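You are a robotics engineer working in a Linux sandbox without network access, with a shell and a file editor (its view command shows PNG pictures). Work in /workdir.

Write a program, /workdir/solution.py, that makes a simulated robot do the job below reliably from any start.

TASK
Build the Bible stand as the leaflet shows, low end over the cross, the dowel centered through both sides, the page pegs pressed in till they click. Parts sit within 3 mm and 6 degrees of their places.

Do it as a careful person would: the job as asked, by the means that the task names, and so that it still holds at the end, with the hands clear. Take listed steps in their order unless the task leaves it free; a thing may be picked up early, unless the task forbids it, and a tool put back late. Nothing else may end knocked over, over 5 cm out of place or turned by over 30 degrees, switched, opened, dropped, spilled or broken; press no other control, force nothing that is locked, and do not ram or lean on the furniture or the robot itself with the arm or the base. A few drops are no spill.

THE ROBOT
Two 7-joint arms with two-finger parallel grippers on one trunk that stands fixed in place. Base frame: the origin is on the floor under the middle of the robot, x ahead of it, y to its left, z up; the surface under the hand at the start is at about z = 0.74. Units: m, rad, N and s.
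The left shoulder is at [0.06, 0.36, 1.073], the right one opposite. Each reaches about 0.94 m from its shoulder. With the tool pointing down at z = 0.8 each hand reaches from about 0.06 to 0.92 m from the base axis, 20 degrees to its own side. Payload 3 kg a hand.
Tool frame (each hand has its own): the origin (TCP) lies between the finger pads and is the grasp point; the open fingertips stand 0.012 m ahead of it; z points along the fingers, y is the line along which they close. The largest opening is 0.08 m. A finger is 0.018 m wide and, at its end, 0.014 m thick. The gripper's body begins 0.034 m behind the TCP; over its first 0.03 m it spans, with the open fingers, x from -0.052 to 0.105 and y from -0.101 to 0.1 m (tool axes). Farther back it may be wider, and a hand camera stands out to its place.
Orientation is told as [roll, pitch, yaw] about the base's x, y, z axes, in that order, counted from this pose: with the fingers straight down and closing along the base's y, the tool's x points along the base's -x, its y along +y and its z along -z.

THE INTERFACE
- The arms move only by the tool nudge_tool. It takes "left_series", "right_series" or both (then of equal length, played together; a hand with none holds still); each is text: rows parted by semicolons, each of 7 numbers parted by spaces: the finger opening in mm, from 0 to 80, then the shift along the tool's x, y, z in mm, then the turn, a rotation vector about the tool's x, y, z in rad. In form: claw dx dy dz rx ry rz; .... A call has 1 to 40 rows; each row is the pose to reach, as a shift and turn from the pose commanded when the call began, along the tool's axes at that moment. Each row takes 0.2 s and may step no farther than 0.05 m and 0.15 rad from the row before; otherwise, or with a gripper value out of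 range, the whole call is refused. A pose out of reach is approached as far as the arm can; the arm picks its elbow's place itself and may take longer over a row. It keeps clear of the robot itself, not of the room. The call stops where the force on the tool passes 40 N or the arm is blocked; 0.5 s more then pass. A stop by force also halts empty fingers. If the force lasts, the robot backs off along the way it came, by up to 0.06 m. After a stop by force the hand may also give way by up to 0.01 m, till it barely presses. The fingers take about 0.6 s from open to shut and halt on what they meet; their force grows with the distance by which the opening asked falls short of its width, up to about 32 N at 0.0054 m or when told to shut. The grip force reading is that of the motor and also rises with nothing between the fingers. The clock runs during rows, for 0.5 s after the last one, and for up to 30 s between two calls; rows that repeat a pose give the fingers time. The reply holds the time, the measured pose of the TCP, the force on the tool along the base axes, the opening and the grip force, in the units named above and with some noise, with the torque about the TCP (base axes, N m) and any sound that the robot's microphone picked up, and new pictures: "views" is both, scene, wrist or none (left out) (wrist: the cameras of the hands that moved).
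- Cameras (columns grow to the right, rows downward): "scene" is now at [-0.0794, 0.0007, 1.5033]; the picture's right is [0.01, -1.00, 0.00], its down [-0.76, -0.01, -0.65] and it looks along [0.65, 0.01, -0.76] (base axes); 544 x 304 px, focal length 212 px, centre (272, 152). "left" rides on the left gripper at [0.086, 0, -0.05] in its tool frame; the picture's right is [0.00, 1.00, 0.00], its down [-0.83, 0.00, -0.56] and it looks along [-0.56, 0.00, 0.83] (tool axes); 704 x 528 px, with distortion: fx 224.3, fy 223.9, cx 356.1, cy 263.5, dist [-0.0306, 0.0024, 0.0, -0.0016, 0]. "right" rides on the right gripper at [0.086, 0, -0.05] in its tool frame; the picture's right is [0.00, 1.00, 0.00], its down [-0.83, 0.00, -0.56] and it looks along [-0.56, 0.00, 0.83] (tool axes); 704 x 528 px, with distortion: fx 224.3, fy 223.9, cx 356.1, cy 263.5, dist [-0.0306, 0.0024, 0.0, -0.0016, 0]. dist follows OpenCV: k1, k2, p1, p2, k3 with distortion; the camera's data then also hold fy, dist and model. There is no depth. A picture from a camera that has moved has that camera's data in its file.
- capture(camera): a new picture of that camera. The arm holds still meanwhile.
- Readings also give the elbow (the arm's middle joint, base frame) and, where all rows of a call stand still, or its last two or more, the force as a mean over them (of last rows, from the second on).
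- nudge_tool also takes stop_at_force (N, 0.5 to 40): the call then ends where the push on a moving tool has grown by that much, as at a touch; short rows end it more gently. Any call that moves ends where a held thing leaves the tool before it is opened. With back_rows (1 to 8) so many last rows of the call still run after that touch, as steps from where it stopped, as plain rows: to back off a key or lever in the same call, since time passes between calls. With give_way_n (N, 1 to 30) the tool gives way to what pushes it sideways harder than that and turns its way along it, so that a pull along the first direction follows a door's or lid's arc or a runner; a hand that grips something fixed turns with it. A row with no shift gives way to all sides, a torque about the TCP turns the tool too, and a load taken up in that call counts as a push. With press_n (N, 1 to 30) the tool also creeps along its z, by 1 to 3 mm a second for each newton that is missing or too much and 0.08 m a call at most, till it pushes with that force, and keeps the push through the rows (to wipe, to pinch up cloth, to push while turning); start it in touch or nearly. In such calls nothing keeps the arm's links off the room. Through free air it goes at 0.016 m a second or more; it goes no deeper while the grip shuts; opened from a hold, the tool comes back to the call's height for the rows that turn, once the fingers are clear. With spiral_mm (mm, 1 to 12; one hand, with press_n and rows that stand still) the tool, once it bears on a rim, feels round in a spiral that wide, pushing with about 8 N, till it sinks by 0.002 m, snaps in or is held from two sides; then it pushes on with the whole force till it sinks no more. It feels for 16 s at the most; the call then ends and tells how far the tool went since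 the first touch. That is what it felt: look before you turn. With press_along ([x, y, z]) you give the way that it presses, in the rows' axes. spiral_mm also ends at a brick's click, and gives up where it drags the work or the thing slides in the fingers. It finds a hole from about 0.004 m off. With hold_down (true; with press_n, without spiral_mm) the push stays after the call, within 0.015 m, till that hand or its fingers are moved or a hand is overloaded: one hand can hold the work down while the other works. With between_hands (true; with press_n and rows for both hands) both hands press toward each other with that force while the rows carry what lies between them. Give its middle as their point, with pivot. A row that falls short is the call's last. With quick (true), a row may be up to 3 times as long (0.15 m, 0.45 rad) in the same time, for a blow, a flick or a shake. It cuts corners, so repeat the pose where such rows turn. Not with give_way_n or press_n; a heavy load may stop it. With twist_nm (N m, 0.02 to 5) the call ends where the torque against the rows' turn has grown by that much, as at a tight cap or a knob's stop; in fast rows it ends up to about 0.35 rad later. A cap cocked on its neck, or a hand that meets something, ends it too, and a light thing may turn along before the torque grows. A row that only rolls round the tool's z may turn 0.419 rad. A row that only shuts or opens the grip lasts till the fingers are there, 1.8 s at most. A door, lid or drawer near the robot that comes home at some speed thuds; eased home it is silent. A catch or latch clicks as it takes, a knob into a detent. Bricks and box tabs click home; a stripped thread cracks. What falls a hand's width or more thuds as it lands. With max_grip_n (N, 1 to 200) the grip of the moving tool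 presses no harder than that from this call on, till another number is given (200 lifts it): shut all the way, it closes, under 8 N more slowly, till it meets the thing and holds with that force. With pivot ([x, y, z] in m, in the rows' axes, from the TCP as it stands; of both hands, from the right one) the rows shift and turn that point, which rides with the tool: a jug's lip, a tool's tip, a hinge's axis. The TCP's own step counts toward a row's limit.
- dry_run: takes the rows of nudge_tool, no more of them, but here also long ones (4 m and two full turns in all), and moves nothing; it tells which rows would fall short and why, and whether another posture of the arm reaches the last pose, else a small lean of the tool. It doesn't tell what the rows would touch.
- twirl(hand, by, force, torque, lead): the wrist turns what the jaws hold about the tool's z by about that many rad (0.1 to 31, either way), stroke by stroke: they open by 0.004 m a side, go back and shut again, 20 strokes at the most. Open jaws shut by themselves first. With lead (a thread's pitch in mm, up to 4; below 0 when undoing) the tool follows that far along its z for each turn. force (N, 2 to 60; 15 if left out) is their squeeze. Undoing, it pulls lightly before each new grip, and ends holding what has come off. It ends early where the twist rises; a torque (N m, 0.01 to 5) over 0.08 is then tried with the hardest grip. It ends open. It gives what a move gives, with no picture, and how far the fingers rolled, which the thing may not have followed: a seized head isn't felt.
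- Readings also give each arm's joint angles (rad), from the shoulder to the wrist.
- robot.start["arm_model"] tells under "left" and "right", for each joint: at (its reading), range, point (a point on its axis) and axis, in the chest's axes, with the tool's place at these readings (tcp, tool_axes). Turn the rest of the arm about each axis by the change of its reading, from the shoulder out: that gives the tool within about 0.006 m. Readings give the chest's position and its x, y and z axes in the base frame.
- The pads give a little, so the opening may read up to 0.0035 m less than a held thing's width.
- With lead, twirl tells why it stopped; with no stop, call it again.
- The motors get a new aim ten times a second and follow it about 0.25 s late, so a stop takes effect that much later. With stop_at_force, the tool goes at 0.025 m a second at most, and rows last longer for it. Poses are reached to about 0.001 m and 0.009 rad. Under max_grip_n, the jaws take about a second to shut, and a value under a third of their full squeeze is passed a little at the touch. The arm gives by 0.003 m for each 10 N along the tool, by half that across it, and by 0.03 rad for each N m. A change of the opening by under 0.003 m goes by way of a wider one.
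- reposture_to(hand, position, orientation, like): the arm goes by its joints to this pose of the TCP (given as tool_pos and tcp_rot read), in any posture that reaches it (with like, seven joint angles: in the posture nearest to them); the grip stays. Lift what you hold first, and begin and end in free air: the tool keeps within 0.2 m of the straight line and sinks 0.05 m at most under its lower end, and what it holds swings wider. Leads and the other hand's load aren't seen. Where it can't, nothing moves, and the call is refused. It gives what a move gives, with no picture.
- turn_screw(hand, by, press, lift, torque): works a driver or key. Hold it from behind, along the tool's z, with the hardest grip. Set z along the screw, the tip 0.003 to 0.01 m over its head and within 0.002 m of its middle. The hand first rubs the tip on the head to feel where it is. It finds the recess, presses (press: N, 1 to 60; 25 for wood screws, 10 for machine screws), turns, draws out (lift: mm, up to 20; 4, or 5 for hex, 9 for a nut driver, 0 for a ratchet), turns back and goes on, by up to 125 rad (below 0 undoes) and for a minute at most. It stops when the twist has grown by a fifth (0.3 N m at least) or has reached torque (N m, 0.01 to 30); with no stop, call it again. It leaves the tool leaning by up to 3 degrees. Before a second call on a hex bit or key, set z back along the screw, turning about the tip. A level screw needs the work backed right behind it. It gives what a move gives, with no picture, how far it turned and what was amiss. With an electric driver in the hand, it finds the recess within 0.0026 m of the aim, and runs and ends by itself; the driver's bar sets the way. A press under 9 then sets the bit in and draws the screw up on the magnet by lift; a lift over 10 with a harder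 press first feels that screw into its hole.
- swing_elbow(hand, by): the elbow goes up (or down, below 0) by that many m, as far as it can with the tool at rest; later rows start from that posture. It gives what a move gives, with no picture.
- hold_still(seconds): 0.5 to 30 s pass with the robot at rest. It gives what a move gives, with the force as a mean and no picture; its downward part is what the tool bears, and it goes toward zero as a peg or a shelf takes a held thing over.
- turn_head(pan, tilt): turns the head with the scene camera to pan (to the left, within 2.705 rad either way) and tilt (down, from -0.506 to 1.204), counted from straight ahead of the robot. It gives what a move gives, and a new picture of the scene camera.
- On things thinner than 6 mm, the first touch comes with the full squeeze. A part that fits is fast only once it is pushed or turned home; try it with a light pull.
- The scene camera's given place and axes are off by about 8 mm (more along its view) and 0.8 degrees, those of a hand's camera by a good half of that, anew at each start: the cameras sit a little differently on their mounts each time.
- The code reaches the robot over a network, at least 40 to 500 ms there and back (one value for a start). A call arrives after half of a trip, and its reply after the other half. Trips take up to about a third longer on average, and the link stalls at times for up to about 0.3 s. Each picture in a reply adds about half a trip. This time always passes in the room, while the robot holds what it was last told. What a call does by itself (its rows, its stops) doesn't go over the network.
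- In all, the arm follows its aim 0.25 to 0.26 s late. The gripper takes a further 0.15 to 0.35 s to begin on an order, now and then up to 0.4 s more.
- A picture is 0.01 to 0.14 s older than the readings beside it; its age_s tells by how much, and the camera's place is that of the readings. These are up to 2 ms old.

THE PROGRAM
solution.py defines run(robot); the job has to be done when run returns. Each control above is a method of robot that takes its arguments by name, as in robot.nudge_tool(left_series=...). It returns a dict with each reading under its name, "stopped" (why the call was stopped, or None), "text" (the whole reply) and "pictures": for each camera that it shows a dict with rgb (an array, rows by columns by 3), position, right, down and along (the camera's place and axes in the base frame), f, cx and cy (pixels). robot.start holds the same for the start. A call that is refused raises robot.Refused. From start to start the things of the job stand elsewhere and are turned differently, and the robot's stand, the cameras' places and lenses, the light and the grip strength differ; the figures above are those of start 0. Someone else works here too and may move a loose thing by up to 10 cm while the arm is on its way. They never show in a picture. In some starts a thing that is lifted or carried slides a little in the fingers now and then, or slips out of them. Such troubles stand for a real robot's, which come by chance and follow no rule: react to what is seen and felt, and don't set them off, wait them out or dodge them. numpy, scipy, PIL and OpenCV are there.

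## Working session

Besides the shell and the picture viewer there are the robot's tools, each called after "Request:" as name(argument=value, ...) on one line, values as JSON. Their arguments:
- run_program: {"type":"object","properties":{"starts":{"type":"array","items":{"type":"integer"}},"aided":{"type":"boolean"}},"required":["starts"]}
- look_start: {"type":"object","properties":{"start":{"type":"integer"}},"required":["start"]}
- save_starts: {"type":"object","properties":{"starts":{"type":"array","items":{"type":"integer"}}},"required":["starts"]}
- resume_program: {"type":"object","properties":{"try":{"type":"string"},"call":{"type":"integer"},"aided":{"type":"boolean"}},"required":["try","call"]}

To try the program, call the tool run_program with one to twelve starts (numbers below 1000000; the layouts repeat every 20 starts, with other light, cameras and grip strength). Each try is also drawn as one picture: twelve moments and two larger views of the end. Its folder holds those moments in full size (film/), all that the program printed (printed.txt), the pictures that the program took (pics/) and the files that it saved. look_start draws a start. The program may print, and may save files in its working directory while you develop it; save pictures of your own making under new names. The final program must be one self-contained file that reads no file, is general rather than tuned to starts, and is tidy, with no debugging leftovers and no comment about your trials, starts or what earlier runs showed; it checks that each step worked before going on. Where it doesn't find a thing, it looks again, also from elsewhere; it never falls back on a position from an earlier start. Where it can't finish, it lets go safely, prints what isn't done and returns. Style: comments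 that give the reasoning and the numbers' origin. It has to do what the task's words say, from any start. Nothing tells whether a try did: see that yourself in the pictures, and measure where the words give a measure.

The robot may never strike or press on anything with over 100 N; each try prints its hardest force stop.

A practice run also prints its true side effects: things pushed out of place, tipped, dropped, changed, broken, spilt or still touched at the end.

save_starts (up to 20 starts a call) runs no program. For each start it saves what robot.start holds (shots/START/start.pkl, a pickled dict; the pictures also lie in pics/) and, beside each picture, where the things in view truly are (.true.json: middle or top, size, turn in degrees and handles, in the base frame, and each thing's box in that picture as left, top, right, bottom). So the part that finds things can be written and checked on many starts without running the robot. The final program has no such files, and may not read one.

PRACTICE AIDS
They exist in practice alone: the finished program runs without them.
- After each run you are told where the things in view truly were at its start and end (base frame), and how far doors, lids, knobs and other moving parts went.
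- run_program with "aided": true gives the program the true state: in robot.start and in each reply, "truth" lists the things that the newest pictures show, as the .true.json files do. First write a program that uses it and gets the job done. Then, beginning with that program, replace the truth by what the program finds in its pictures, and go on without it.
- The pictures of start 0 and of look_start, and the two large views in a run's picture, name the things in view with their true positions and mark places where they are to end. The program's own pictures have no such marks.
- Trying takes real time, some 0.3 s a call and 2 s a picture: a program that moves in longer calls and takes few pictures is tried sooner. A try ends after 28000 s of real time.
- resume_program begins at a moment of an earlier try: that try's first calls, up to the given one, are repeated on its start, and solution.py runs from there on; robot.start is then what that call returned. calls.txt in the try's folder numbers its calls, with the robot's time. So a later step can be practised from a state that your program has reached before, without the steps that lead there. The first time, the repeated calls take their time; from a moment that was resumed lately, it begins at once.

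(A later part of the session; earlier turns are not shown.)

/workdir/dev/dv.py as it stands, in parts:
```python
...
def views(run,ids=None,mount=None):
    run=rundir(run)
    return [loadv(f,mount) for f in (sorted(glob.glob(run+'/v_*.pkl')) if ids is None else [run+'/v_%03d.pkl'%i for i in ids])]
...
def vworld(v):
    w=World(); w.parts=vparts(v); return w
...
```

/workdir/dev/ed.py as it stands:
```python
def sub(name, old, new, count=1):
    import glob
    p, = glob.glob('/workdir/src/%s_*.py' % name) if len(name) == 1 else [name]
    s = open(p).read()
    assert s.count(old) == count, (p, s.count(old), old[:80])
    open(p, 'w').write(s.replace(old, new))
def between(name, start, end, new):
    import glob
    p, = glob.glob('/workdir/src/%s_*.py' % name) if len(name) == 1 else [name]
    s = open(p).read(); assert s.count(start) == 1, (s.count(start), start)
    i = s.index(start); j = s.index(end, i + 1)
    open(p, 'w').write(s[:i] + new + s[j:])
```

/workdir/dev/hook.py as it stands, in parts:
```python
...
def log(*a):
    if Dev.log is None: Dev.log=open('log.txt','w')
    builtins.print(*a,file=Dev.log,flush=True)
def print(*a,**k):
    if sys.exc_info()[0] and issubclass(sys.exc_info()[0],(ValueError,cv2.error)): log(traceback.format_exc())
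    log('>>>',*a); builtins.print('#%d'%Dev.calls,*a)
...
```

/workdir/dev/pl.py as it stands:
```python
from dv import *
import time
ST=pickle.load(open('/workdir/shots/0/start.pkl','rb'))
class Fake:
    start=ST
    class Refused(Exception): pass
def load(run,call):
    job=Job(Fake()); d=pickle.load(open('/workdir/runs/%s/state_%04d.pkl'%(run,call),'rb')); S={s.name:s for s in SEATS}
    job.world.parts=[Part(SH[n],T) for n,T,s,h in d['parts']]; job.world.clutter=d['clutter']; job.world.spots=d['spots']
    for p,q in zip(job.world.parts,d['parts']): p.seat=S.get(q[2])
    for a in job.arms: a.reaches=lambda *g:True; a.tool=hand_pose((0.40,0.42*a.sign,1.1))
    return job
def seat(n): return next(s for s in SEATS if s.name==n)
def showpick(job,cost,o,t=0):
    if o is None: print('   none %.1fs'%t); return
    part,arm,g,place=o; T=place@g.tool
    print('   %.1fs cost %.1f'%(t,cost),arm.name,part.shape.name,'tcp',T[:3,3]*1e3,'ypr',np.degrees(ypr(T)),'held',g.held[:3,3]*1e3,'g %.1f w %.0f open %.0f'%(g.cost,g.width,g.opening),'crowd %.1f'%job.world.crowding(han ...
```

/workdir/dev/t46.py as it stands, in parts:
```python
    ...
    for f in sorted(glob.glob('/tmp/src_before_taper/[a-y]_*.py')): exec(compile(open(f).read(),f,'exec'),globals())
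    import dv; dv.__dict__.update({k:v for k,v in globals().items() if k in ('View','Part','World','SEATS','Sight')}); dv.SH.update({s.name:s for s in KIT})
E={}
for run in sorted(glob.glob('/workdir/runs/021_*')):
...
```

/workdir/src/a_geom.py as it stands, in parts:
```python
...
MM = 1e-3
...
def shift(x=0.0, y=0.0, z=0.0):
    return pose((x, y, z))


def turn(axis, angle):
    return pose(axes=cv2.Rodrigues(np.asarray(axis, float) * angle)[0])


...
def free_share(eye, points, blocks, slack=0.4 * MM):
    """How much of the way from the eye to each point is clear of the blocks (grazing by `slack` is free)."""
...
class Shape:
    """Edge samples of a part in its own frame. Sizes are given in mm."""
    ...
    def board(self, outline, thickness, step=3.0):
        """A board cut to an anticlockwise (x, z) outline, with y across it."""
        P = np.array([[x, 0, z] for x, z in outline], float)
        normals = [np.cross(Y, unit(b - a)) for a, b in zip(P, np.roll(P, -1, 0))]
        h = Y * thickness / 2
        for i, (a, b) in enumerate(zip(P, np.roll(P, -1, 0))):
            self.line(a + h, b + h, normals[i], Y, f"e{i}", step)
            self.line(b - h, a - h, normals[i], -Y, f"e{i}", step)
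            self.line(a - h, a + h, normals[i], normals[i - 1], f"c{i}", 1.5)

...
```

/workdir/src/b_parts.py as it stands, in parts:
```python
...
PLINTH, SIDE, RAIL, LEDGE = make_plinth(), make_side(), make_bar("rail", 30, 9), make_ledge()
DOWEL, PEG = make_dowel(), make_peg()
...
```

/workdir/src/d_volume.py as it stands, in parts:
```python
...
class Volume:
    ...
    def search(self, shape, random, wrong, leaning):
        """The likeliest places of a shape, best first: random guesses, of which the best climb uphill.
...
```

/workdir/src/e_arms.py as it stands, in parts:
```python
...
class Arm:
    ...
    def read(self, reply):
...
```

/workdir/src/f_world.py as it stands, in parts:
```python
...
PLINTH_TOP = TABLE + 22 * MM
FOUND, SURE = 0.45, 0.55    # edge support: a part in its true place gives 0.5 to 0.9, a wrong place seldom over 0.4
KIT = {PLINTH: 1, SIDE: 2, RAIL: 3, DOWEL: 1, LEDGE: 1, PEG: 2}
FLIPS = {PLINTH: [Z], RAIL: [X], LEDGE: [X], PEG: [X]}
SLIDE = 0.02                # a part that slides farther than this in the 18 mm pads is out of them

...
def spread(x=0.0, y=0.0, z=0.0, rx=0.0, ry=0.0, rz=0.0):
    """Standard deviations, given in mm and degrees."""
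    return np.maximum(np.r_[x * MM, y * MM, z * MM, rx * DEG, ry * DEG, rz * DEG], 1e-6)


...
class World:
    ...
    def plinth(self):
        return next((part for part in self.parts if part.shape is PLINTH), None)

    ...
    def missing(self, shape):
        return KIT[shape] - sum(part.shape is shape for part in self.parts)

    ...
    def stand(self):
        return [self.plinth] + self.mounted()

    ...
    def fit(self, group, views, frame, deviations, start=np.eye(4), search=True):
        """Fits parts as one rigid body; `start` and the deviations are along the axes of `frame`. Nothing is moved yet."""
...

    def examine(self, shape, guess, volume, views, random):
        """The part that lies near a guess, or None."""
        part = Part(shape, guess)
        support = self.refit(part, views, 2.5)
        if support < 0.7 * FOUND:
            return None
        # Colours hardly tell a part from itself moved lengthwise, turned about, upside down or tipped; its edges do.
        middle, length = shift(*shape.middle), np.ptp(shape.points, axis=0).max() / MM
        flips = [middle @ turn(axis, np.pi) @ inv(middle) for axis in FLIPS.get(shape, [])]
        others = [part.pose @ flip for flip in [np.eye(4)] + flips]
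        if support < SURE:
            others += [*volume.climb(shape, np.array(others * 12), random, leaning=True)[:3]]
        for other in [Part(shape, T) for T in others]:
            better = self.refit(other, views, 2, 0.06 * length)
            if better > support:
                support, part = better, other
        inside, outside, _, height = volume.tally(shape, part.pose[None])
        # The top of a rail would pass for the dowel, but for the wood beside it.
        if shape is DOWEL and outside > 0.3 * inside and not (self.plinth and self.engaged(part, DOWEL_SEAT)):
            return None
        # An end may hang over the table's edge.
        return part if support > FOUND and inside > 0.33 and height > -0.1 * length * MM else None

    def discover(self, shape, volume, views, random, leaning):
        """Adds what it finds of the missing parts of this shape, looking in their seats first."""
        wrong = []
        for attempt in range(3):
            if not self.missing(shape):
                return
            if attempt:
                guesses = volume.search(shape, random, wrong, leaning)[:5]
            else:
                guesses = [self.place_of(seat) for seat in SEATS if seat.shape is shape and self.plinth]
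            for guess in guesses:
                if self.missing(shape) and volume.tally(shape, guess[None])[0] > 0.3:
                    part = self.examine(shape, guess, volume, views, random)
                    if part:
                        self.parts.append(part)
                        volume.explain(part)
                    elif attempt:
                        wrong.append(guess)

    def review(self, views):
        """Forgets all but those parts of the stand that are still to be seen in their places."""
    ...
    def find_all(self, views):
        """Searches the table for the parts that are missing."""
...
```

View /workdir/dev/a.png

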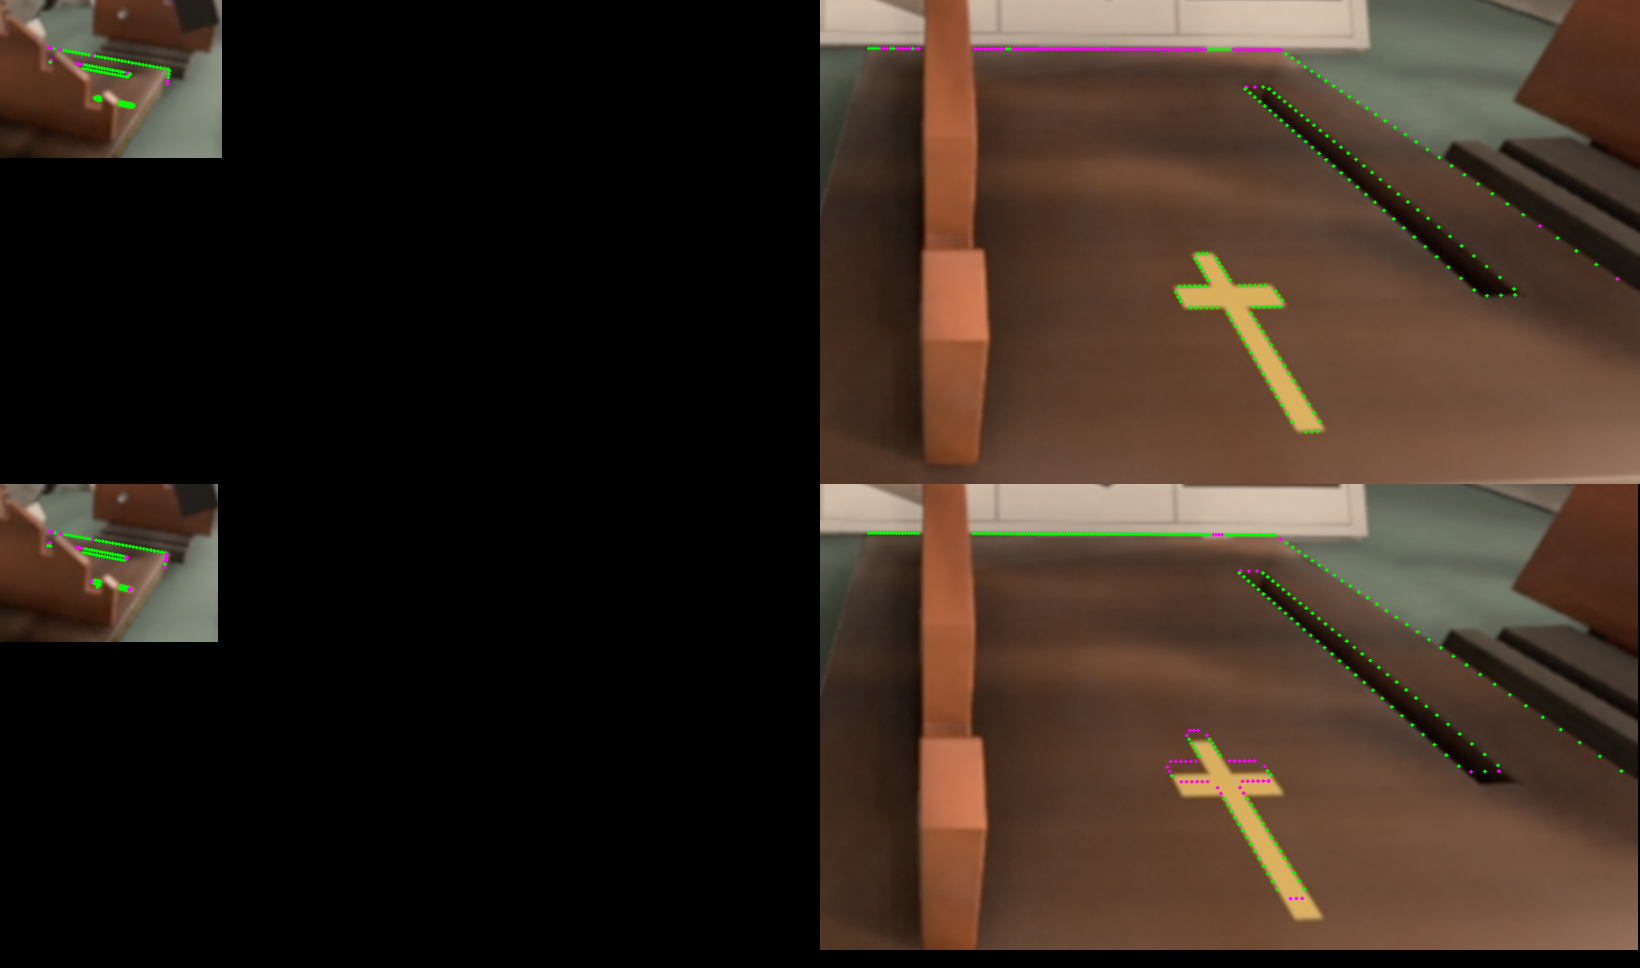

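```bash
cd /workdir/dev && cat > e.py <<'E'
from ed import *
sub('a','f"c{i}", 1.5)','f"c{i}", min(step, thickness / 6))')
E
python e.py; cat > t57.py <<'E'
from pl import *
import re
old=Shape.edges
def variant(slack):
    global hidden
    h0=lambda eye,points,blocks,s: free_share(eye,points,blocks,s)<1
    hidden=lambda eye,points,blocks,slack_=None,**k: h0(eye,points,blocks,k.get('slack',slack if blocks is PLINTH.blocks else 0.4*MM))
res={}
for run in sorted(glob.glob('/workdir/runs/024_*'))[:12]:
    L=[l for l in open(run+'/log.txt') if re.match(r'  locate #\d+ plinth\+[01] v',l)]
    for l in L[::2]:
        ids=eval(re.search(r'v(\[.*?\])',l)[1]); V=views(run,ids); w=vworld(V[-1])
        tr=[t for v in V for t in v.d['truth'] if t['name']=='stand plinth']
        row=[]
        for s in (0.4,0.55,0.7):
            variant(s*MM); w=vworld(V[-1])
            f=w.fit(w.stand(),V,w.plinth.pose,spread(1,1,rz=.4)); g=w.fit(w.stand(),V,w.plinth.pose,spread(6,6,rz=2.5))
            P=(f.motion@w.plinth.pose)[:2,3]; Q=(g.motion@w.plinth.pose)[:2,3]
            res.setdefault(s,[]).append([f.support,f.count,*(P-tr[0]['centre'][:2])*1e3,np.linalg.norm(P-Q)*1e3,g.support-f.support,*f.error[:2]*1e3])
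for s,r in res.items():
    r=np.array(r); print(s,len(r),'mean',r.mean(0),'sd',r.std(0),'min sup',r[:,0].min(),'max jump',r[:,4].max(),r[:,5].max())
E
time python t57.py
```

```text
0.4 44 mean [  0.74 541.91   0.     0.1    0.01  -0.     0.07   0.07] sd [  0.06 220.     0.3    0.58   0.01   0.     0.01   0.02] min sup 0.6026128380505917 max jump 0.04277689555408121 0.0026118172958895514
0.55 44 mean [  0.74 541.91   0.     0.1    0.01  -0.     0.07   0.07] sd [  0.06 220.     0.3    0.58   0.01   0.     0.01   0.02] min sup 0.6026128380505917 max jump 0.04277689555408121 0.0026118172958895514
0.7 44 mean [  0.74 541.91   0.     0.1    0.01  -0.     0.07   0.07] sd [  0.06 220.     0.3    0.58   0.01   0.     0.01   0.02] min sup 0.6026128380505917 max jump 0.04277689555408121 0.0026118172958895514
real	0m29.936s
user	0m55.976s
sys	0m0.753s
```

```bash
cd /workdir/dev && grep -n "thickness / 6" ../src/a_geom.py && grep -n "25, 5" ../src/d_volume.py && python - <<'E'
s=open('t57.py').read()
s=s.replace("    global hidden\n","    import dv\n").replace("    hidden=lambda","    dv.hidden=lambda")
open('t57.py','w').write(s)
E
time python t57.py
```

```text
165:            self.line(a - h, a + h, normals[i], normals[i - 1], f"c{i}", min(step, thickness / 6))
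58:        self.heights = np.clip(2.7 * behind, heights * (1 - cv2.dilate(face, np.ones((25, 5)))), nz).astype(np.uint8)
0.4 44 mean [  0.74 541.91   0.     0.1    0.01  -0.     0.07   0.07] sd [  0.06 220.     0.3    0.58   0.01   0.     0.01   0.02] min sup 0.6026128380505917 max jump 0.04277689555408121 0.0026118172958895514
0.55 44 mean [  0.71 588.89  -0.     0.09   0.03  -0.     0.07   0.06] sd [  0.06 221.08   0.31   0.54   0.1    0.     0.01   0.02] min sup 0.5770342737753508 max jump 0.6971182234584424 0.00173837306856639
0.7 44 mean [  0.71 695.32  -0.01   0.07   0.02   0.     0.06   0.06] sd [  0.06 220.     0.32   0.52   0.04   0.     0.01   0.01] min sup 0.5581133588863457 max jump 0.21630210498873625 0.00712205704043134
real	0m30.935s
user	0m57.609s
sys	0m0.814s
```

```bash
cd /workdir/runs && python - <<'E'
import glob,re,numpy as np
S={}
for f in glob.glob('01[5-9]_*/log.txt')+glob.glob('02*/log.txt'):
    for l in open(f):
        m=re.match(r'    (\w+) sup ([\d.]+) .* truth err ([-\d.]+)',l)
        if m: S.setdefault((m[1],float(m[3])>3),[]).append((float(m[2]),f[:-8]))
for k,v in sorted(S.items()):
    v.sort(); print(k,len(v),v[:4],'median',v[len(v)//2][0])
E
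```

```text
('dowel', False) 154 [(0.53, '019_start10'), (0.54, '019_start14'), (0.54, '021_start27'), (0.55, '021_start23')] median 0.7
('dowel', True) 10 [(0.41, '019_start8'), (0.45, '024_start44'), (0.66, '024_start14'), (0.66, '024_start14')] median 0.68
('ledge', False) 158 [(0.56, '019_start10'), (0.58, '019_start10'), (0.58, '019_start12'), (0.58, '019_start12')] median 0.66
('ledge', True) 4 [(0.45, '020_start12'), (0.45, '020_start12'), (0.46, '020_start12'), (0.46, '020_start12')] median 0.46
('peg', False) 331 [(0.53, '019_start14'), (0.54, '019_start14'), (0.56, '021_start30'), (0.56, '021_start30')] median 0.74
('peg', True) 2 [(0.37, '019_start8'), (0.47, '019_start14')] median 0.47
('plinth', False) 168 [(0.64, '019_start18'), (0.68, '019_start11'), (0.68, '019_start9'), (0.69, '021_start30')] median 0.81
('rail', False) 503 [(0.64, '019_start10'), (0.65, '019_start10'), (0.65, '019_start10'), (0.65, '024_start41')] median 0.79
('rail', True) 1 [(0.46, '019_start8')] median 0.46
('side', False) 333 [(0.58, '019_start18'), (0.61, '019_start10'), (0.61, '019_start10'), (0.61, '019_start18')] median 0.7
```

```bash
cd /workdir/dev && cat > e.py <<'E'
from ed import *
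sub('f','''FOUND, SURE = 0.45, 0.55    # edge support: a part in its true place gives 0.5 to 0.9, a wrong place seldom over 0.4
''','''FOUND, SURE = 0.45, 0.52    # edge support: a part in its true place gives 0.5 to 0.9, a wrong place seldom over 0.4
''')
sub('f','''FLIPS = {PLINTH: [Z], RAIL: [X], LEDGE: [X], PEG: [X]}
''','''# Colours hardly tell a part from itself turned about, upside down or moved lengthwise.
MIXUPS = {PLINTH: [turn(Z, np.pi)], SIDE: [], DOWEL: [shift(z=z) for z in (-0.05, -0.025, 0.025, 0.05)],
          **dict.fromkeys((RAIL, LEDGE, PEG), [turn(X, np.pi)])}
''')
sub('f','''    def examine(self, shape, guess, volume, views, random):
        """The part that lies near a guess, or None."""
''','''    def examine(self, shape, guess, volume, views, random, least):
        """The part that lies near a guess with at least so much support, or None."""
''')
sub('f','''        # Colours hardly tell a part from itself moved lengthwise, turned about, upside down or tipped; its edges do.
        middle, length = shift(*shape.middle), np.ptp(shape.points, axis=0).max() / MM
        flips = [middle @ turn(axis, np.pi) @ inv(middle) for axis in FLIPS.get(shape, [])]
        others = [part.pose @ flip for flip in [np.eye(4)] + flips]
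        if support < SURE:
''','''        middle, length = shift(*shape.middle), np.ptp(shape.points, axis=0).max() / MM
        others = [part.pose @ middle @ change @ inv(middle) for change in [np.eye(4)] + MIXUPS[shape]]
        if support < 1.05 * SURE:       # it may be tipped
''')
sub('f','support > FOUND and inside','support > least and inside')
sub('f','''                    part = self.examine(shape, guess, volume, views, random)
''','''                    part = self.examine(shape, guess, volume, views, random, FOUND if leaning else SURE)
''')
E
python e.py; cat > t58.py <<'E'
from pl import *
import re
for run in sys.argv[1:]:
    run='/workdir/runs/'+run; L=open(run+'/log.txt').read().split('\n'); call=None
    for l in L:
        m=re.match(r'== survey  \(call (\d+)',l)
        if m: call=int(m[1])
        m=re.match(r'  find_all v(\d+)-(\d+)',l)
        if m and call>0:
            job=load(run.split('/')[-1],call); w=job.world; V=views(run,range(int(m[1]),int(m[2])+1)); t=time.time()
            w.review(V); w.find_all(V); tr={(t['name'],tuple(t['centre'])):t for v in V for t in v.d['truth'] if 'centre' in t}
            TN={'stand plinth':PLINTH,'sloped stand side':SIDE,'notched rail':RAIL,'book ledge':LEDGE,'long dowel':DOWEL,'page peg':PEG}
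            E=[(p.shape.name,min([np.linalg.norm(p.middle()-t['centre'])*1e3 for t in tr.values() if TN.get(t['name']) is p.shape],default=-1)) for p in w.parts]
            print(run[-11:],m[0],'%.0fs'%(time.time()-t),{s.name:w.missing(s) for s in KIT if w.missing(s)},' '.join('%s %.1f'%e for e in E if e[1]>2 or e[0]=='dowel'),flush=True)
E
export OMP_NUM_THREADS=1 OPENBLAS_NUM_THREADS=1; (python t58.py 024_start14 024_start30 > /tmp/o1 2>&1 &  python t58.py 024_start44 024_start47 > /tmp/o2 2>&1; wait); cat /tmp/o1 /tmp/o2
```

```text
Still running in the background as job /tmp/bash_jobs.1000/7eae4240399f (pid 10007).
```

```bash
cat /tmp/o1 /tmp/o2
```

```text
024_start14   find_all v1-14 154s {'plinth': 1, 'ledge': 1} side 3.8 side 3.4 rail 3.0 rail 3.1 dowel 3.3 peg 3.7 peg 2.2
024_start14   find_all v48-61 17s {} dowel 0.4
024_start14   find_all v64-77 16s {} dowel 0.3
024_start14   find_all v80-93 15s {} dowel 0.3
024_start14   find_all v96-109 18s {} dowel 0.4
024_start14   find_all v112-125 14s {} dowel 0.3
024_start14   find_all v128-141 17s {} dowel 0.5
024_start14   find_all v144-157 17s {} dowel 0.4
024_start30   find_all v1-14 178s {'plinth': 1, 'side': 2, 'ledge': 1, 'peg': 1} rail 3.5 rail 3.0 rail 3.3 dowel 1.7 peg 2.2
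024_start30   find_all v50-63 15s {} dowel 0.5
024_start30   find_all v67-80 19s {} dowel 0.8
024_start30   find_all v84-97 18s {} dowel 0.5
024_start30   find_all v101-114 18s {} dowel 0.7
024_start30   find_all v118-131 18s {} dowel 0.7
024_start30   find_all v135-148 17s {} dowel 0.7
024_start30   find_all v152-165 14s {} dowel 0.7
024_start44   find_all v1-14 150s {'plinth': 1, 'side': 2, 'rail': 1, 'ledge': 1, 'peg': 2} rail 10.8 rail 23.2 dowel 6.7
024_start44   find_all v17-30 19s {} dowel 1.1
024_start44   find_all v64-77 18s {} dowel 0.2
024_start44   find_all v81-94 17s {} dowel 0.3
024_start44   find_all v98-111 20s {} dowel 0.2
024_start44   find_all v115-128 18s {} dowel 0.4
024_start44   find_all v132-145 18s {} dowel 0.1
024_start44   find_all v149-162 19s {} dowel 0.2
024_start44   find_all v166-179 19s {} dowel 0.2
024_start47   find_all v1-14 210s {'plinth': 1, 'side': 2, 'dowel': 1, 'ledge': 1, 'peg': 2} rail 7.4 rail 8.3 rail 7.8
024_start47   find_all v54-67 17s {} dowel 1.1
024_start47   find_all v71-84 19s {} dowel 0.7
024_start47   find_all v88-101 19s {} dowel 0.6
024_start47   find_all v105-118 16s {} dowel 0.5
```

```bash
cd /workdir/dev && kill -- -$(cat /tmp/bash_jobs.1000/7eae4240399f/pid) 2>/dev/null; sed -n 238,275p ../runs/024_start39/log.txt | cut -c1-220; echo; grep -n -E "locate.*plinth|>>>|^==" ../runs/024_start26/log.txt | cut -c1-170 | awk '{print}' | sed -e 's/sup [0-9./]*//' | head -70
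```

```text
  find_all v102-115 10s missing {}
    plinth sup 0.85 [585.68  83.59 762.  ] [ 0.   -0.    1.05] truth err 0.7 tilt 0
    side sup 0.72 [584.56 148.44 762.35] [-0.17  0.07  1.19] truth err 0.7 tilt 0 left side [ 0.07 -0.14  0.35] [-0.17  0.07  0.14]
    side sup 0.73 [586.99  18.79 762.26] [0.07 0.11 1.27] truth err 0.4 tilt 0 right side [0.13 0.18 0.26] [0.07 0.11 0.22]
    rail sup 0.90 [568.04  82.75 829.8 ] [  0.22   0.03 -88.97] truth err 0.3 tilt 0 low rail [ 0.54  0.25 -0.31] [ 0.22  0.03 -0.04]
    rail sup 0.83 [643.84  85.28 875.24] [  0.24   0.02 -89.06] truth err 0.8 tilt 0 top rail [-0.58  0.09 -0.47] [ 0.24  0.02 -0.13]
    rail sup 0.85 [605.86  83.62 852.59] [  0.45  -0.01 -89.  ] truth err 0.7 tilt 0 middle rail [ 0.37  0.08 -0.32] [ 0.45 -0.01 -0.07]
    dowel sup 0.79 [621.48  83.81 795.21] [-91.23  77.95  -0.33] truth err 0.6 tilt 0 dowel [ 0.52  0.41 -0.47] [0.14 0.29 0.  ]
    ledge sup 0.70 [527.82  82.57 830.  ] [ -0.05   0.01 -89.01] truth err 0.6 tilt 0 ledge [-0.04  0.04 -0.1 ] [-0.05  0.01 -0.09]
    peg sup 0.84 [417.1  261.6  750.11] [ -0.78   0.08 -13.88] truth err 0.4 tilt 0
    peg sup 0.76 [636.7  -48.02 749.57] [   0.     -0.57 -164.61] truth err 0.4 tilt 0
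== right peg  (call 409, t=772) wall 1148 cpu 107
  pick 3.4s total 38 right peg tcp [636.55 -49.94 769.04] ypr [ 79.94 -29.75   0.59] held at [-2.    0.   19.46] cost 7.5 open 28 crowd 10.4
  locate #412 peg+0 v[116] sup 0.72/0.72 x [0.37 0.44 0.05] [-0.  0.  0.] seat [106.83 -92.13 -80.49] [ 0.52  0.25 79.17]
    slide #413 right asked [  0.93  -0.7  -60.67] went [  2.3  -0.7 -62.1] stop False F [-0.04 -0.27 -0.11] w 27.9
  locate #414 peg+0 v[116, 117] sup 0.62/0.62 x [ 0.27 -0.28  0.06] [-0.    0.01  0.  ] seat [107.09 -92.41 -80.44] [ 0.53  0.25 79.17]
    settle #418 calls=4 miss [-0.5   0.18  0.11] [-2.35 -2.9   1.83]
    slide #419 right asked [  2.79  14.53 -26.16] went [  3.3  15.  -26.9] stop False F [-0.18  0.16 -0.08] w 27.9
    settle #421 calls=2 miss [-0.49  0.27  0.16] [-2.35 -2.9   1.83]
    fingers #422 right 0 w 11.4 F [0.01 0.01 0.16] q [ 0.34  0.75  0.15  1.87  0.98  0.4  -1.85]
    slide #423 right asked [ 0.  0. 30.] went [ 0.3 -1.6 30.1] stop False F [ 0.07  0.07 -0.36] w 11.4
    carried #425 right at 0.94
  locate #428 plinth+7 v[118, 119] sup 0.76/0.76 x [0.13 0.06 0.  ] [-0.    0.    0.05] at [585.8   83.65 762.  ] [-0.   0.   1.1]
  locate #428 peg+0 v[118, 119] sup 0.80/0.79/0.80/0.39/0.79/0.58 x [2.89 0.13 2.53] [-0.02  0.2   0.  ] seat [-1.58  0.36 35.79] [0.07 0.21 0.05]
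    settle #434 calls=6 miss [-0.33  0.14 -0.01] [-2.19  3.17  0.28]
      #435 t=842.2 nud stopped in row 6 (right hand): touch
    slide #435 right asked [ -0.    -0.   -15.99] went [ 0.4 -0.4 -5.1] stop True F [-0.1 -0.2 -1.4] w 11.4
  locate #437 plinth+7 v[120, 121] sup 0.73/0.73 x [-0.09 -0.09 -0.  ] [-0.   -0.    0.02] at [585.72  83.56 762.  ] [-0.    0.    1.12]
  locate #437 peg+0 v[120, 121] sup 0.68/0.68/0.58/0.23/0.68/0.69 x [-0.01  0.15 -0.02] [-0.05 -0.1   0.02] seat [ 0.26 -0.09  6.91] [0.14 0.12 0.09]
      #438 t=846.6 nud stopped in row 9 (right hand): touch
    slide #438 right asked [ -0.    -0.   -12.61] went [-0.5 -0.2 -3.5] stop True F [ 0.  -0.1 -1.8] w 11.4
      #439 t=850.0 nud heard: snap
    slide #439 right asked [ -0.    -0.   -10.91] went [ 0.4  0.4 -3.3] stop False F [-0.43 -0.54 13.76] w 11.3
    fingers #440 right 21 w 20.9 F [-0.25 -0.05  0.12] q [ 1.36  0.57 -0.57  2.25  0.28 -0.06  0.37]
  locate #443 plinth+7 v[122, 123] sup 0.76/0.76 x [ 0.07  0.18 -0.  ] [-0.  0.  0.] at [585.78  83.74 762.  ] [-0.    0.    1.12]
  locate #443 peg+0 v[122, 123] sup 0.82 x [ 0.28 -0.05 -0.01] [-0.02  0.06  0.  ] seat [ 0.28 -0.05 -0.01] [-0.02  0.06 -0.  ]
== left peg  (call 443, t=854) wall 1253 cpu 114
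      #446 t=865.9 swi right | right hand out of reach, approached as far as the arm can: row 1 | l[-0.02 -0.67 -0.14  2.62 -0.09  1.2  -0.09] | r[ 2.54  0.71 -2.77  2.6   0.25  1.23 -0.41]

1:== survey  (call 2, t=6) wall 3 cpu 1
15:== left side  (call 33, t=64) wall 228 cpu 36
26:  locate #47 plinth+0 v[17, 18]  x [ 0.07  0.72 -0.  ] [ 0.   -0.    0.12] at [527.24 -61.71 762.  ] [ 0.   -0.    6.65]
31:  locate #52 plinth+0 v[19, 20]  x [ 0.05 -0.32 -0.  ] [ 0.    0.   -0.09] at [527.33 -62.02 762.  ] [ 0.   -0.    6.56]
34:  locate #56 plinth+0 v[21, 22]  x [ 0.08 -0.01 -0.  ] [0.   0.   0.03] at [527.41 -62.02 762.  ] [0.   0.   6.59]
36:== right side  (call 56, t=135) wall 296 cpu 38
47:  locate #76 plinth+1 v[25, 26]  x [ 0.08 -0.46 -0.  ] [-0.   -0.   -0.11] at [527.55 -62.47 762.  ] [0.   0.   6.48]
52:  locate #82 plinth+1 v[27, 28]  x [ 0.1  -0.14 -0.  ] [-0.    0.    0.08] at [527.67 -62.59 762.  ] [0.   0.   6.56]
55:  locate #86 plinth+1 v[29, 30]  x [ 0.01  0.11 -0.  ] [ 0.    0.   -0.03] at [527.66 -62.48 762.  ] [0.   0.   6.53]
57:== dowel  (call 86, t=192) wall 380 cpu 41
68:  locate #107 plinth+2 v[33, 34, 35]  x [ 0.19 -0.29 -0.  ] [ 0. -0. -0.] at [527.89 -62.75 762.  ] [0.   0.   6.52]
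72:  locate #114 plinth+2 v[36, 37, 38]  x [ 0.14  2.22 -0.  ] [ 0.   -0.    0.59] at [527.78 -60.52 762.  ] [ 0.   -0.    7.11]
76:  locate #123 plinth+2 v[39, 40, 41]  x [-0.16  3.49 -0.  ] [ 0.   -0.    0.88] at [527.18 -57.08 762.  ] [ 0.   -0.    7.99]
80:  locate #133 plinth+2 v[42, 43, 44]  x [ 0.19  2.59 -0.  ] [ 0.   -0.    0.54] at [527.01 -54.49 762.  ] [ 0.   -0.    8.53]
84:  locate #141 plinth+2 v[45, 46, 47]  x [-0.17  3.38 -0.  ] [ 0.   -0.    0.75] at [526.35 -51.17 762.  ] [ 0.   -0.    9.28]
88:  locate #150 plinth+2 v[48, 49, 50]  x [-0.07  3.94 -0.  ] [0.  0.  0.9] at [525.64 -47.29 762.  ] [ 0.   -0.   10.17]
92:  locate #157 plinth+2 v[51, 52, 53]  x [-0.16 -0.45 -0.  ] [-0.   -0.   -0.42] at [525.56 -47.75 762.  ] [ 0.   -0.    9.75]
95:  locate #163 plinth+2 v[54, 55, 56]  x [ 0.23 -0.2   0.  ] [-0.  -0.   0.1] at [525.81 -47.91 762.  ] [ 0.   -0.    9.85]
98:  locate #169 plinth+2 v[57, 58, 59]  x [-0.14  0.14 -0.  ] [-0.    0.    0.06] at [525.65 -47.8  762.  ] [ 0.   -0.    9.91]
101:  locate #176 plinth+2 v[60, 61, 62]  x [-0.07 -0.03  0.  ] [-0.   -0.    0.03] at [525.59 -47.85 762.  ] [ 0.   -0.    9.94]
108:  locate #188 plinth+2 v[63, 64, 65]  x [-0.27  0.23  0.  ] [-0. -0. -0.] at [525.29 -47.67 762.  ] [ 0.   -0.    9.93]
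113:  locate #196 plinth+2 v[66, 67, 68]  x [0.12 1.77 0.  ] [0.   0.   0.46] at [525.1  -45.91 762.  ] [ 0.  -0.  10.4]
117:  locate #201 plinth+2 v[69, 70, 71]  x [ 0.11 -0.11  0.  ] [0.   0.   0.08] at [525.23 -46.   762.  ] [ 0.   -0.   10.48]
121:  locate #210 plinth+2 v[72, 73]  x [ 0.01 -0.29  0.  ] [-0.   -0.   -0.09] at [525.3  -46.28 762.  ] [ 0.   -0.   10.39]
129:  locate #230 plinth+2 v[74, 75]  x [0.38 0.24 0.  ] [-0.   -0.   -0.06] at [525.63 -45.98 762.  ] [ 0.   -0.   10.33]
131:== low rail  (call 230, t=472) wall 754 cpu 60
142:  locate #247 plinth+3 v[78, 79]  x [-0.29  0.15  0.  ] [ 0.   -0.    0.04] at [525.32 -45.88 762.  ] [ 0.   -0.   10.37]
149:  locate #262 plinth+3 v[80, 81]  x [0.11 0.01 0.  ] [ 0.   -0.    0.23] at [525.43 -45.85 762.  ] [ 0.   -0.   10.61]
152:  locate #266 plinth+3 v[82, 83]  x [-0.18 -0.19  0.  ] [ 0.   -0.   -0.05] at [525.28 -46.07 762.  ] [ 0.   -0.   10.56]
154:== middle rail  (call 266, t=544) wall 842 cpu 69
166:  locate #289 plinth+4 v[86, 87]  x [ 0.45 -0.18  0.  ] [ 0.  -0.  -0.1] at [525.76 -46.16 762.  ] [ 0.   -0.   10.45]
173:  locate #296 plinth+4 v[88, 89]  x [-0.24  0.08 -0.  ] [-0. -0.  0.] at [525.51 -46.13 762.  ] [ 0.   -0.   10.46]
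176:  locate #300 plinth+4 v[90, 91]  x [0.03 0.03 0.  ] [-0.   -0.    0.01] at [525.54 -46.09 762.  ] [ 0.   -0.   10.46]
178:== top rail  (call 300, t=618) wall 940 cpu 77
189:  locate #320 plinth+5 v[94, 95]  x [-0.03 -0.08  0.  ] [ 0.   -0.   -0.01] at [525.52 -46.17 762.  ] [ 0.   -0.   10.45]
196:  locate #330 plinth+5 v[96, 97]  x [ 0.26 -0.31  0.  ] [ 0. -0.  0.] at [525.84 -46.43 762.  ] [ 0.   -0.   10.46]
199:  locate #334 plinth+5 v[98, 99]  x [-0.13  0.26  0.  ] [ 0.   -0.    0.03] at [525.66 -46.2  762.  ] [ 0.   -0.   10.49]
201:== ledge  (call 334, t=696) wall 1028 cpu 89
214:  locate #355 plinth+6 v[102, 103]  x [ 0.21 -0.22  0.  ] [-0.   -0.   -0.02] at [525.91 -46.37 762.  ] [ 0.   -0.   10.46]
221:  locate #366 plinth+6 v[104, 105]  x [-0.28 -0.17 -0.  ] [-0.  0. -0.] at [525.67 -46.59 762.  ] [ 0.   -0.   10.46]
224:  locate #370 plinth+6 v[106, 107]  x [-0.01  0.1   0.  ] [-0.    0.    0.05] at [525.64 -46.5  762.  ] [ 0.   -0.   10.51]
226:== right peg  (call 370, t=768) wall 1099 cpu 95
237:>>> At the right peg: the peg slipped out of the fingers.
238:== survey  (call 390, t=816) wall 1130 cpu 96
252:== right peg  (call 421, t=873) wall 1225 cpu 116
263:  locate #435 plinth+7 v[126, 127]  x [-0.04 -0.08  0.  ] [ 0.   -0.    0.03] at [525.78 -45.91 762.  ] [ 0.   -0.   10.48]
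268:  locate #441 plinth+7 v[128, 129]  x [ 0.1  -0.12  0.  ] [-0.    0.    0.05] at [525.9 -46.  762. ] [-0.   -0.   10.52]
275:  locate #447 plinth+7 v[130, 131]  x [-0.06  0.1   0.  ] [ 0.   -0.    0.06] at [525.82 -45.91 762.  ] [ 0.   -0.   10.58]
277:== left peg  (call 447, t=941) wall 1299 cpu 121
288:>>> hand_over
289:>>> At the left peg: the peg cannot be set in as it is held.
290:>>> put_down
298:== survey  (call 478, t=1022) wall 1375 cpu 134
311:== left peg  (call 508, t=1077) wall 1444 cpu 155
322:  locate #524 plinth+8 v[150, 151]  x [0.22 0.22 0.  ] [ 0.  0. -0.] at [526.03 -45.53 762.  ] [ 0.    0.   10.31]
327:  locate #530 plinth+8 v[152, 153]  x [-0.19  0.1  -0.  ] [ 0.   -0.   -0.01] at [525.82 -45.47 762.  ] [ 0.   0.  10.3]
334:  locate #536 plinth+8 v[154, 155]  x [-0.    0.16 -0.  ] [ 0.   -0.   -0.06] at [525.79 -45.3  762.  ] [ 0.   -0.   10.24]
338:== survey  (call 541, t=1174) wall 1569 cpu 159
351:>>> The stand is built.
352:>>> GOOD 0.5 1.5 0.8 0.8 0.7 1.0 1.1 1.5 1.1 t=1230 wall 1639 cpu 176 pics 169
```

```bash
cd /workdir/dev && sed -n 57,130p ../runs/024_start26/log.txt | cut -c1-200 | sed -e 's/sup [0-9./]*//'
```

```text
== dowel  (call 86, t=192) wall 380 cpu 41
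  pick 0.7s total 8 right dowel tcp [ 373.09 -179.68  763.86] ypr [102.96  -6.08  -9.17] held at [ -8.08   0.   -81.2 ] cost 0.0 open 22 crowd 2.1
  locate #91 dowel+0 v[31]  x [-0.41  1.05 -0.06] [-0.04 -0.01  0.01] seat [ -5.01 213.32 -17.04] [-5.46 -0.99  2.93]
    slide #92 right asked [ -2.16   0.47 -58.59] went [ -0.9   0.7 -59.8] stop False F [ 0.16 -0.39 -0.16] w 21.7
  locate #93 dowel+0 v[31, 32]  x [0.06 0.32 0.06] [-0.04 -0.01  0.04] seat [ -5.05 213.22 -16.72] [-5.5  -0.96  2.93]
    settle #94 calls=1 miss [ 0.65  0.38 -0.53] [ 0.81 -1.4  -0.93]
    slide #95 right asked [  3.31   3.72 -28.93] went [  2.5   3.3 -28.8] stop False F [-0.03  0.15  0.01] w 21.7
    settle #98 calls=3 miss [0.29 0.48 0.33] [ 0.81 -1.4  -0.93]
    fingers #99 right 0 w 8.7 F [-0.13 -0.18  0.17] q [ 0.93  0.38 -0.17  2.6   1.9   0.07 -2.9 ]
    slide #100 right asked [ 0.  0. 30.] went [-0.5 -0.4 30. ] stop False F [ 0.05 -0.08 -0.24] w 8.7
    carried #102 right at 0.92
  locate #107 plinth+2 v[33, 34, 35]  x [ 0.19 -0.29 -0.  ] [ 0. -0. -0.] at [527.89 -62.75 762.  ] [0.   0.   6.52]
  locate #107 dowel+0 v[33, 34, 35]  x [ 1.01 -0.01 -0.52] [-0.03 -0.86 -0.32] seat [  -1.31    0.18 -174.57] [-0.4  -0.91  0.03]
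    settle #108 calls=1 miss [ 0.27 -0.08  0.02] [-2.38 -0.33 -1.07]
    slide #109 right asked [-1.14 10.05  0.  ] went [-1.   7.7  0.6] stop False F [ 0.45 -1.35  0.14] w 8.7
  locate #114 plinth+2 v[36, 37, 38]  x [ 0.14  2.22 -0.  ] [ 0.   -0.    0.59] at [527.78 -60.52 762.  ] [ 0.   -0.    7.11]
  locate #114 dowel+0 v[36, 37, 38]  x [-0.28 -0.07 -0.27] [0.02 0.38 0.06] seat [  -1.1     2.33 -157.14] [0.89 0.43 0.13]
    settle #117 calls=3 miss [-0.05 -0.31 -0.22] [-2.33 -3.01 -0.4 ]
    slide #118 right asked [-1.32 10.22  0.  ] went [-1.   8.3  0.4] stop False F [-0.01 -0.89 -0.21] w 8.7
  locate #123 plinth+2 v[39, 40, 41]  x [-0.16  3.49 -0.  ] [ 0.   -0.    0.88] at [527.18 -57.08 762.  ] [ 0.   -0.    7.99]
  locate #123 dowel+0 v[39, 40, 41]  x [ 0.33 -0.02  0.03] [0.01 0.16 0.06] seat [  -0.14    1.63 -158.38] [0.76 0.14 0.07]
    settle #127 calls=4 miss [ 0.32 -0.18 -0.35] [ 4.54  1.05 -2.64]
    slide #128 right asked [-1.44 10.12  0.  ] went [-1.5  7.6  0.4] stop False F [ 0.64 -1.78  0.03] w 8.7
  locate #133 plinth+2 v[42, 43, 44]  x [ 0.19  2.59 -0.  ] [ 0.   -0.    0.54] at [527.01 -54.49 762.  ] [ 0.   -0.    8.53]
  locate #133 dowel+0 v[42, 43, 44]  x [ 0.35 -0.1  -0.23] [ 0.01  0.38 -0.06] seat [  -0.04    2.91 -158.02] [ 0.49  0.59 -0.28]
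    settle #135 calls=2 miss [ 0.22  0.61 -0.03] [-3.05 -0.52  1.14]
    slide #136 right asked [-1.43  9.32  0.  ] went [-1.   7.   0.6] stop False F [ 0.25 -0.99  0.15] w 8.7
  locate #141 plinth+2 v[45, 46, 47]  x [-0.17  3.38 -0.  ] [ 0.   -0.    0.75] at [526.35 -51.17 762.  ] [ 0.   -0.    9.28]
  locate #141 dowel+0 v[45, 46, 47]  x [-0.47 -0.07  0.46] [ 0.01 -0.68  0.04] seat [  -1.4     0.46 -157.71] [ 0.84 -0.55  0.16]
    settle #144 calls=3 miss [-0.11 -0.16 -0.59] [ 3.49 -0.84  2.87]
    slide #145 right asked [-1.68 10.    0.  ] went [-2.   8.7  0.4] stop False F [ 0.52 -1.43  0.37] w 8.7
  locate #150 plinth+2 v[48, 49, 50]  x [-0.07  3.94 -0.  ] [0.  0.  0.9] at [525.64 -47.29 762.  ] [ 0.   -0.   10.17]
  locate #150 dowel+0 v[48, 49, 50]  x [ 0.17 -0.01 -0.33] [ 0.    0.65 -0.01] seat [   1.58    2.98 -158.42] [ 1.03  0.79 -0.17]
    settle #151 calls=1 miss [-0.48  0.72  0.21] [-3.53 -0.44  4.3 ]
    slide #152 right asked [-1.66  9.05  0.  ] went [-1.7  8.5  0.6] stop False F [ 0.2  -0.06 -0.08] w 8.7
  locate #157 plinth+2 v[51, 52, 53]  x [-0.16 -0.45 -0.  ] [-0.   -0.   -0.42] at [525.56 -47.75 762.  ] [ 0.   -0.    9.75]
  locate #157 dowel+0 v[51, 52, 53]  x [-0.22  0.07  0.64] [-0.02 -0.7  -0.07] seat [  -1.89   -0.79 -150.95] [-0.31 -0.82  0.24]
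    slide #158 right asked [-10.34  59.1    0.  ] went [-10.2  59.5  -0.3] stop False F [0.04 0.02 0.11] w 8.7
  locate #163 plinth+2 v[54, 55, 56]  x [ 0.23 -0.2   0.  ] [-0.  -0.   0.1] at [525.81 -47.91 762.  ] [ 0.   -0.    9.85]
  locate #163 dowel+0 v[54, 55, 56]  x [ 0.15  0.31 -0.41] [-0.05  1.16 -0.02] seat [ -0.57  -0.33 -90.93] [-0.24  0.36  0.28]
    slide #164 right asked [-7.82 44.25  0.  ] went [-8.4 43.8 -0.3] stop False F [-0.45  0.1  -0.24] w 8.7
  locate #169 plinth+2 v[57, 58, 59]  x [-0.14  0.14 -0.  ] [-0.    0.    0.06] at [525.65 -47.8  762.  ] [ 0.   -0.    9.91]
  locate #169 dowel+0 v[57, 58, 59]  x [ 0.1  -0.27 -0.4 ] [0.04 0.17 0.08] seat [ -0.58  -0.43 -46.42] [-0.15  0.54  0.25]
    fingers #170 right 19 w 19.1 F [-0.21 -0.01  0.  ] q [ 0.66  0.49 -0.23  2.27  0.74  0.22 -2.  ]
  locate #176 plinth+2 v[60, 61, 62]  x [-0.07 -0.03  0.  ] [-0.   -0.    0.03] at [525.59 -47.85 762.  ] [ 0.   -0.    9.94]
  locate #176 dowel+0 v[60, 61, 62]  x [-0.    0.35 -0.2 ] [-1.39  7.18 -0.  ] seat [  1.77   0.33 -46.62] [-1.5   7.73  0.15]
    settle #179 calls=2 miss [-0.32  0.4   0.04] [ 4.28 -0.35 -4.79]
    slide #180 right asked [  7.21  -3.27 -29.1 ] went [  7.7  -4.2 -29.5] stop False F [0.25 0.3  0.12] w 21.6
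    settle #182 calls=2 miss [-0.51 -0.13 -0.1 ] [ 4.28 -0.35 -4.79]
    fingers #183 right 0 w 8.2 F [ 0.12  0.21 -0.18] q [ 0.99  0.59 -0.42  2.18  0.05  0.28 -1.16]
      #184 t=379.9 nud left hand out of reach, approached as far as the arm can: row 4 (row 4: the arm would meet the other arm; short by 0.019 m and 0.105 rad) | l[ 0.13 -0.16  0.68  2.78  0.01  0.14
  locate #188 plinth+2 v[63, 64, 65]  x [-0.27  0.23  0.  ] [-0. -0. -0.] at [525.29 -47.67 762.  ] [ 0.   -0.    9.93]
  locate #188 dowel+0 v[63, 64, 65]  x [-1.15 -0.07  0.01] [ 0.01 -0.67 -0.05] seat [  2.19   0.41 -45.49] [-1.89  7.02 -0.44]
    settle #191 calls=3 miss [ 0.31 -0.35  0.12] [-3.34 -2.62 -1.3 ]
    slide #192 right asked [-1.82 10.24  0.  ] went [-2.2  9.4  0.2] stop False F [0.41 0.2  0.91] w 8.2
      #193 t=392.5 nud left hand out of reach, approached as far as the arm can: row 3 (row 3: the arm would meet the other arm; short by 0.009 m and 0.052 rad) | l[ 0.23 -0.17  0.57  2.8   0.12  0.14
  locate #196 plinth+2 v[66, 67, 68]  x [0.12 1.77 0.  ] [0.   0.   0.46] at [525.1  -45.91 762.  ] [ 0.  -0.  10.4]
  locate #196 dowel+0 v[66, 67, 68]  x [-0.17 -0.29 -0.91] [ 0.02 -0.31 -0.11] seat [ -1.09  -0.07 -23.99] [ 0.11 -0.52  0.17]
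    slide #197 right asked [-0.61  3.32  0.  ] went [-0.7  3.4 -0.1] stop False F [0.08 0.05 0.19] w 8.2
      #198 t=397.6 nud left hand out of reach, approached as far as the arm can: row 1 (row 1: the arm would meet the other arm; short by 0.016 m and 0.087 rad) | l[ 0.24 -0.17  0.57  2.8   0.12  0.14
  locate #201 plinth+2 v[69, 70, 71]  x [ 0.11 -0.11  0.  ] [0.   0.   0.08] at [525.23 -46.   762.  ] [ 0.   -0.   10.48]
  locate #201 dowel+0 v[69, 70, 71]  x [ 0.41 -0.05 -0.12] [ 0.   -0.05  0.05] seat [ -1.17   0.12 -20.78] [ 0.11 -0.45  0.17]
    fingers #202 right 18 w 18.4 F [-0.11  0.15 -0.03] q [ 0.85  0.56 -0.26  2.17  0.14  0.25 -1.24]
      #205 t=411.2 rep right | l[ 0.24 -0.17  0.57  2.8   0.12  0.14  0.11] | r[-0.17 -0.67 -0.01  2.62 -0.01  1.19 -0.17]
  locate #210 plinth+2 v[72, 73]  x [ 0.01 -0.29  0.  ] [-0.   -0.   -0.09] at [525.3  -46.28 762.  ] [ 0.   -0.   10.39]
  locate #210 dowel+0 v[72, 73]  x [ 0.23  0.17 -0.49] [ 0.01 -0.    0.  ] seat [  0.23   0.17 -21.27] [ 0.01 -0.   -0.  ]
    settle #214 calls=3 miss [-0.1   0.35  0.2 ] [-1.44  0.   -0.34]
    slide #215 right asked [  6.24   0.75 -29.55] went [  5.8   1.6 -30.4] stop False F [-0.03 -0.1  -0.12] w 21.5
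    settle #220 calls=5 miss [-0.34 -0.55  0.25] [-1.44  0.   -0.34]
    fingers #221 right 0 w 8.2 F [0.37 0.23 0.6 ] q [ 0.21  0.55  0.26  2.17 -0.69  0.3  -0.68]
    slide #222 right asked [-3.84 21.33  0.  ] went [-4.2 20.7  0.1] stop False F [0.64 0.03 0.08] w 8.2
    fingers #223 right 18 w 18.5 F [ 0.04  0.02 -0.1 ] q [ 0.25  0.56  0.27  2.14 -0.68  0.32 -0.65]
  locate #230 plinth+2 v[74, 75]  x [0.38 0.24 0.  ] [-0.   -0.   -0.06] at [525.63 -45.98 762.  ] [ 0.   -0.   10.33]
  locate #230 dowel+0 v[74, 75]  x [0.13 0.22 0.11] [-0.02  0.01  0.  ] seat [ 0.13  0.22 -0.45] [-0.02  0.01 -0.  ]
```

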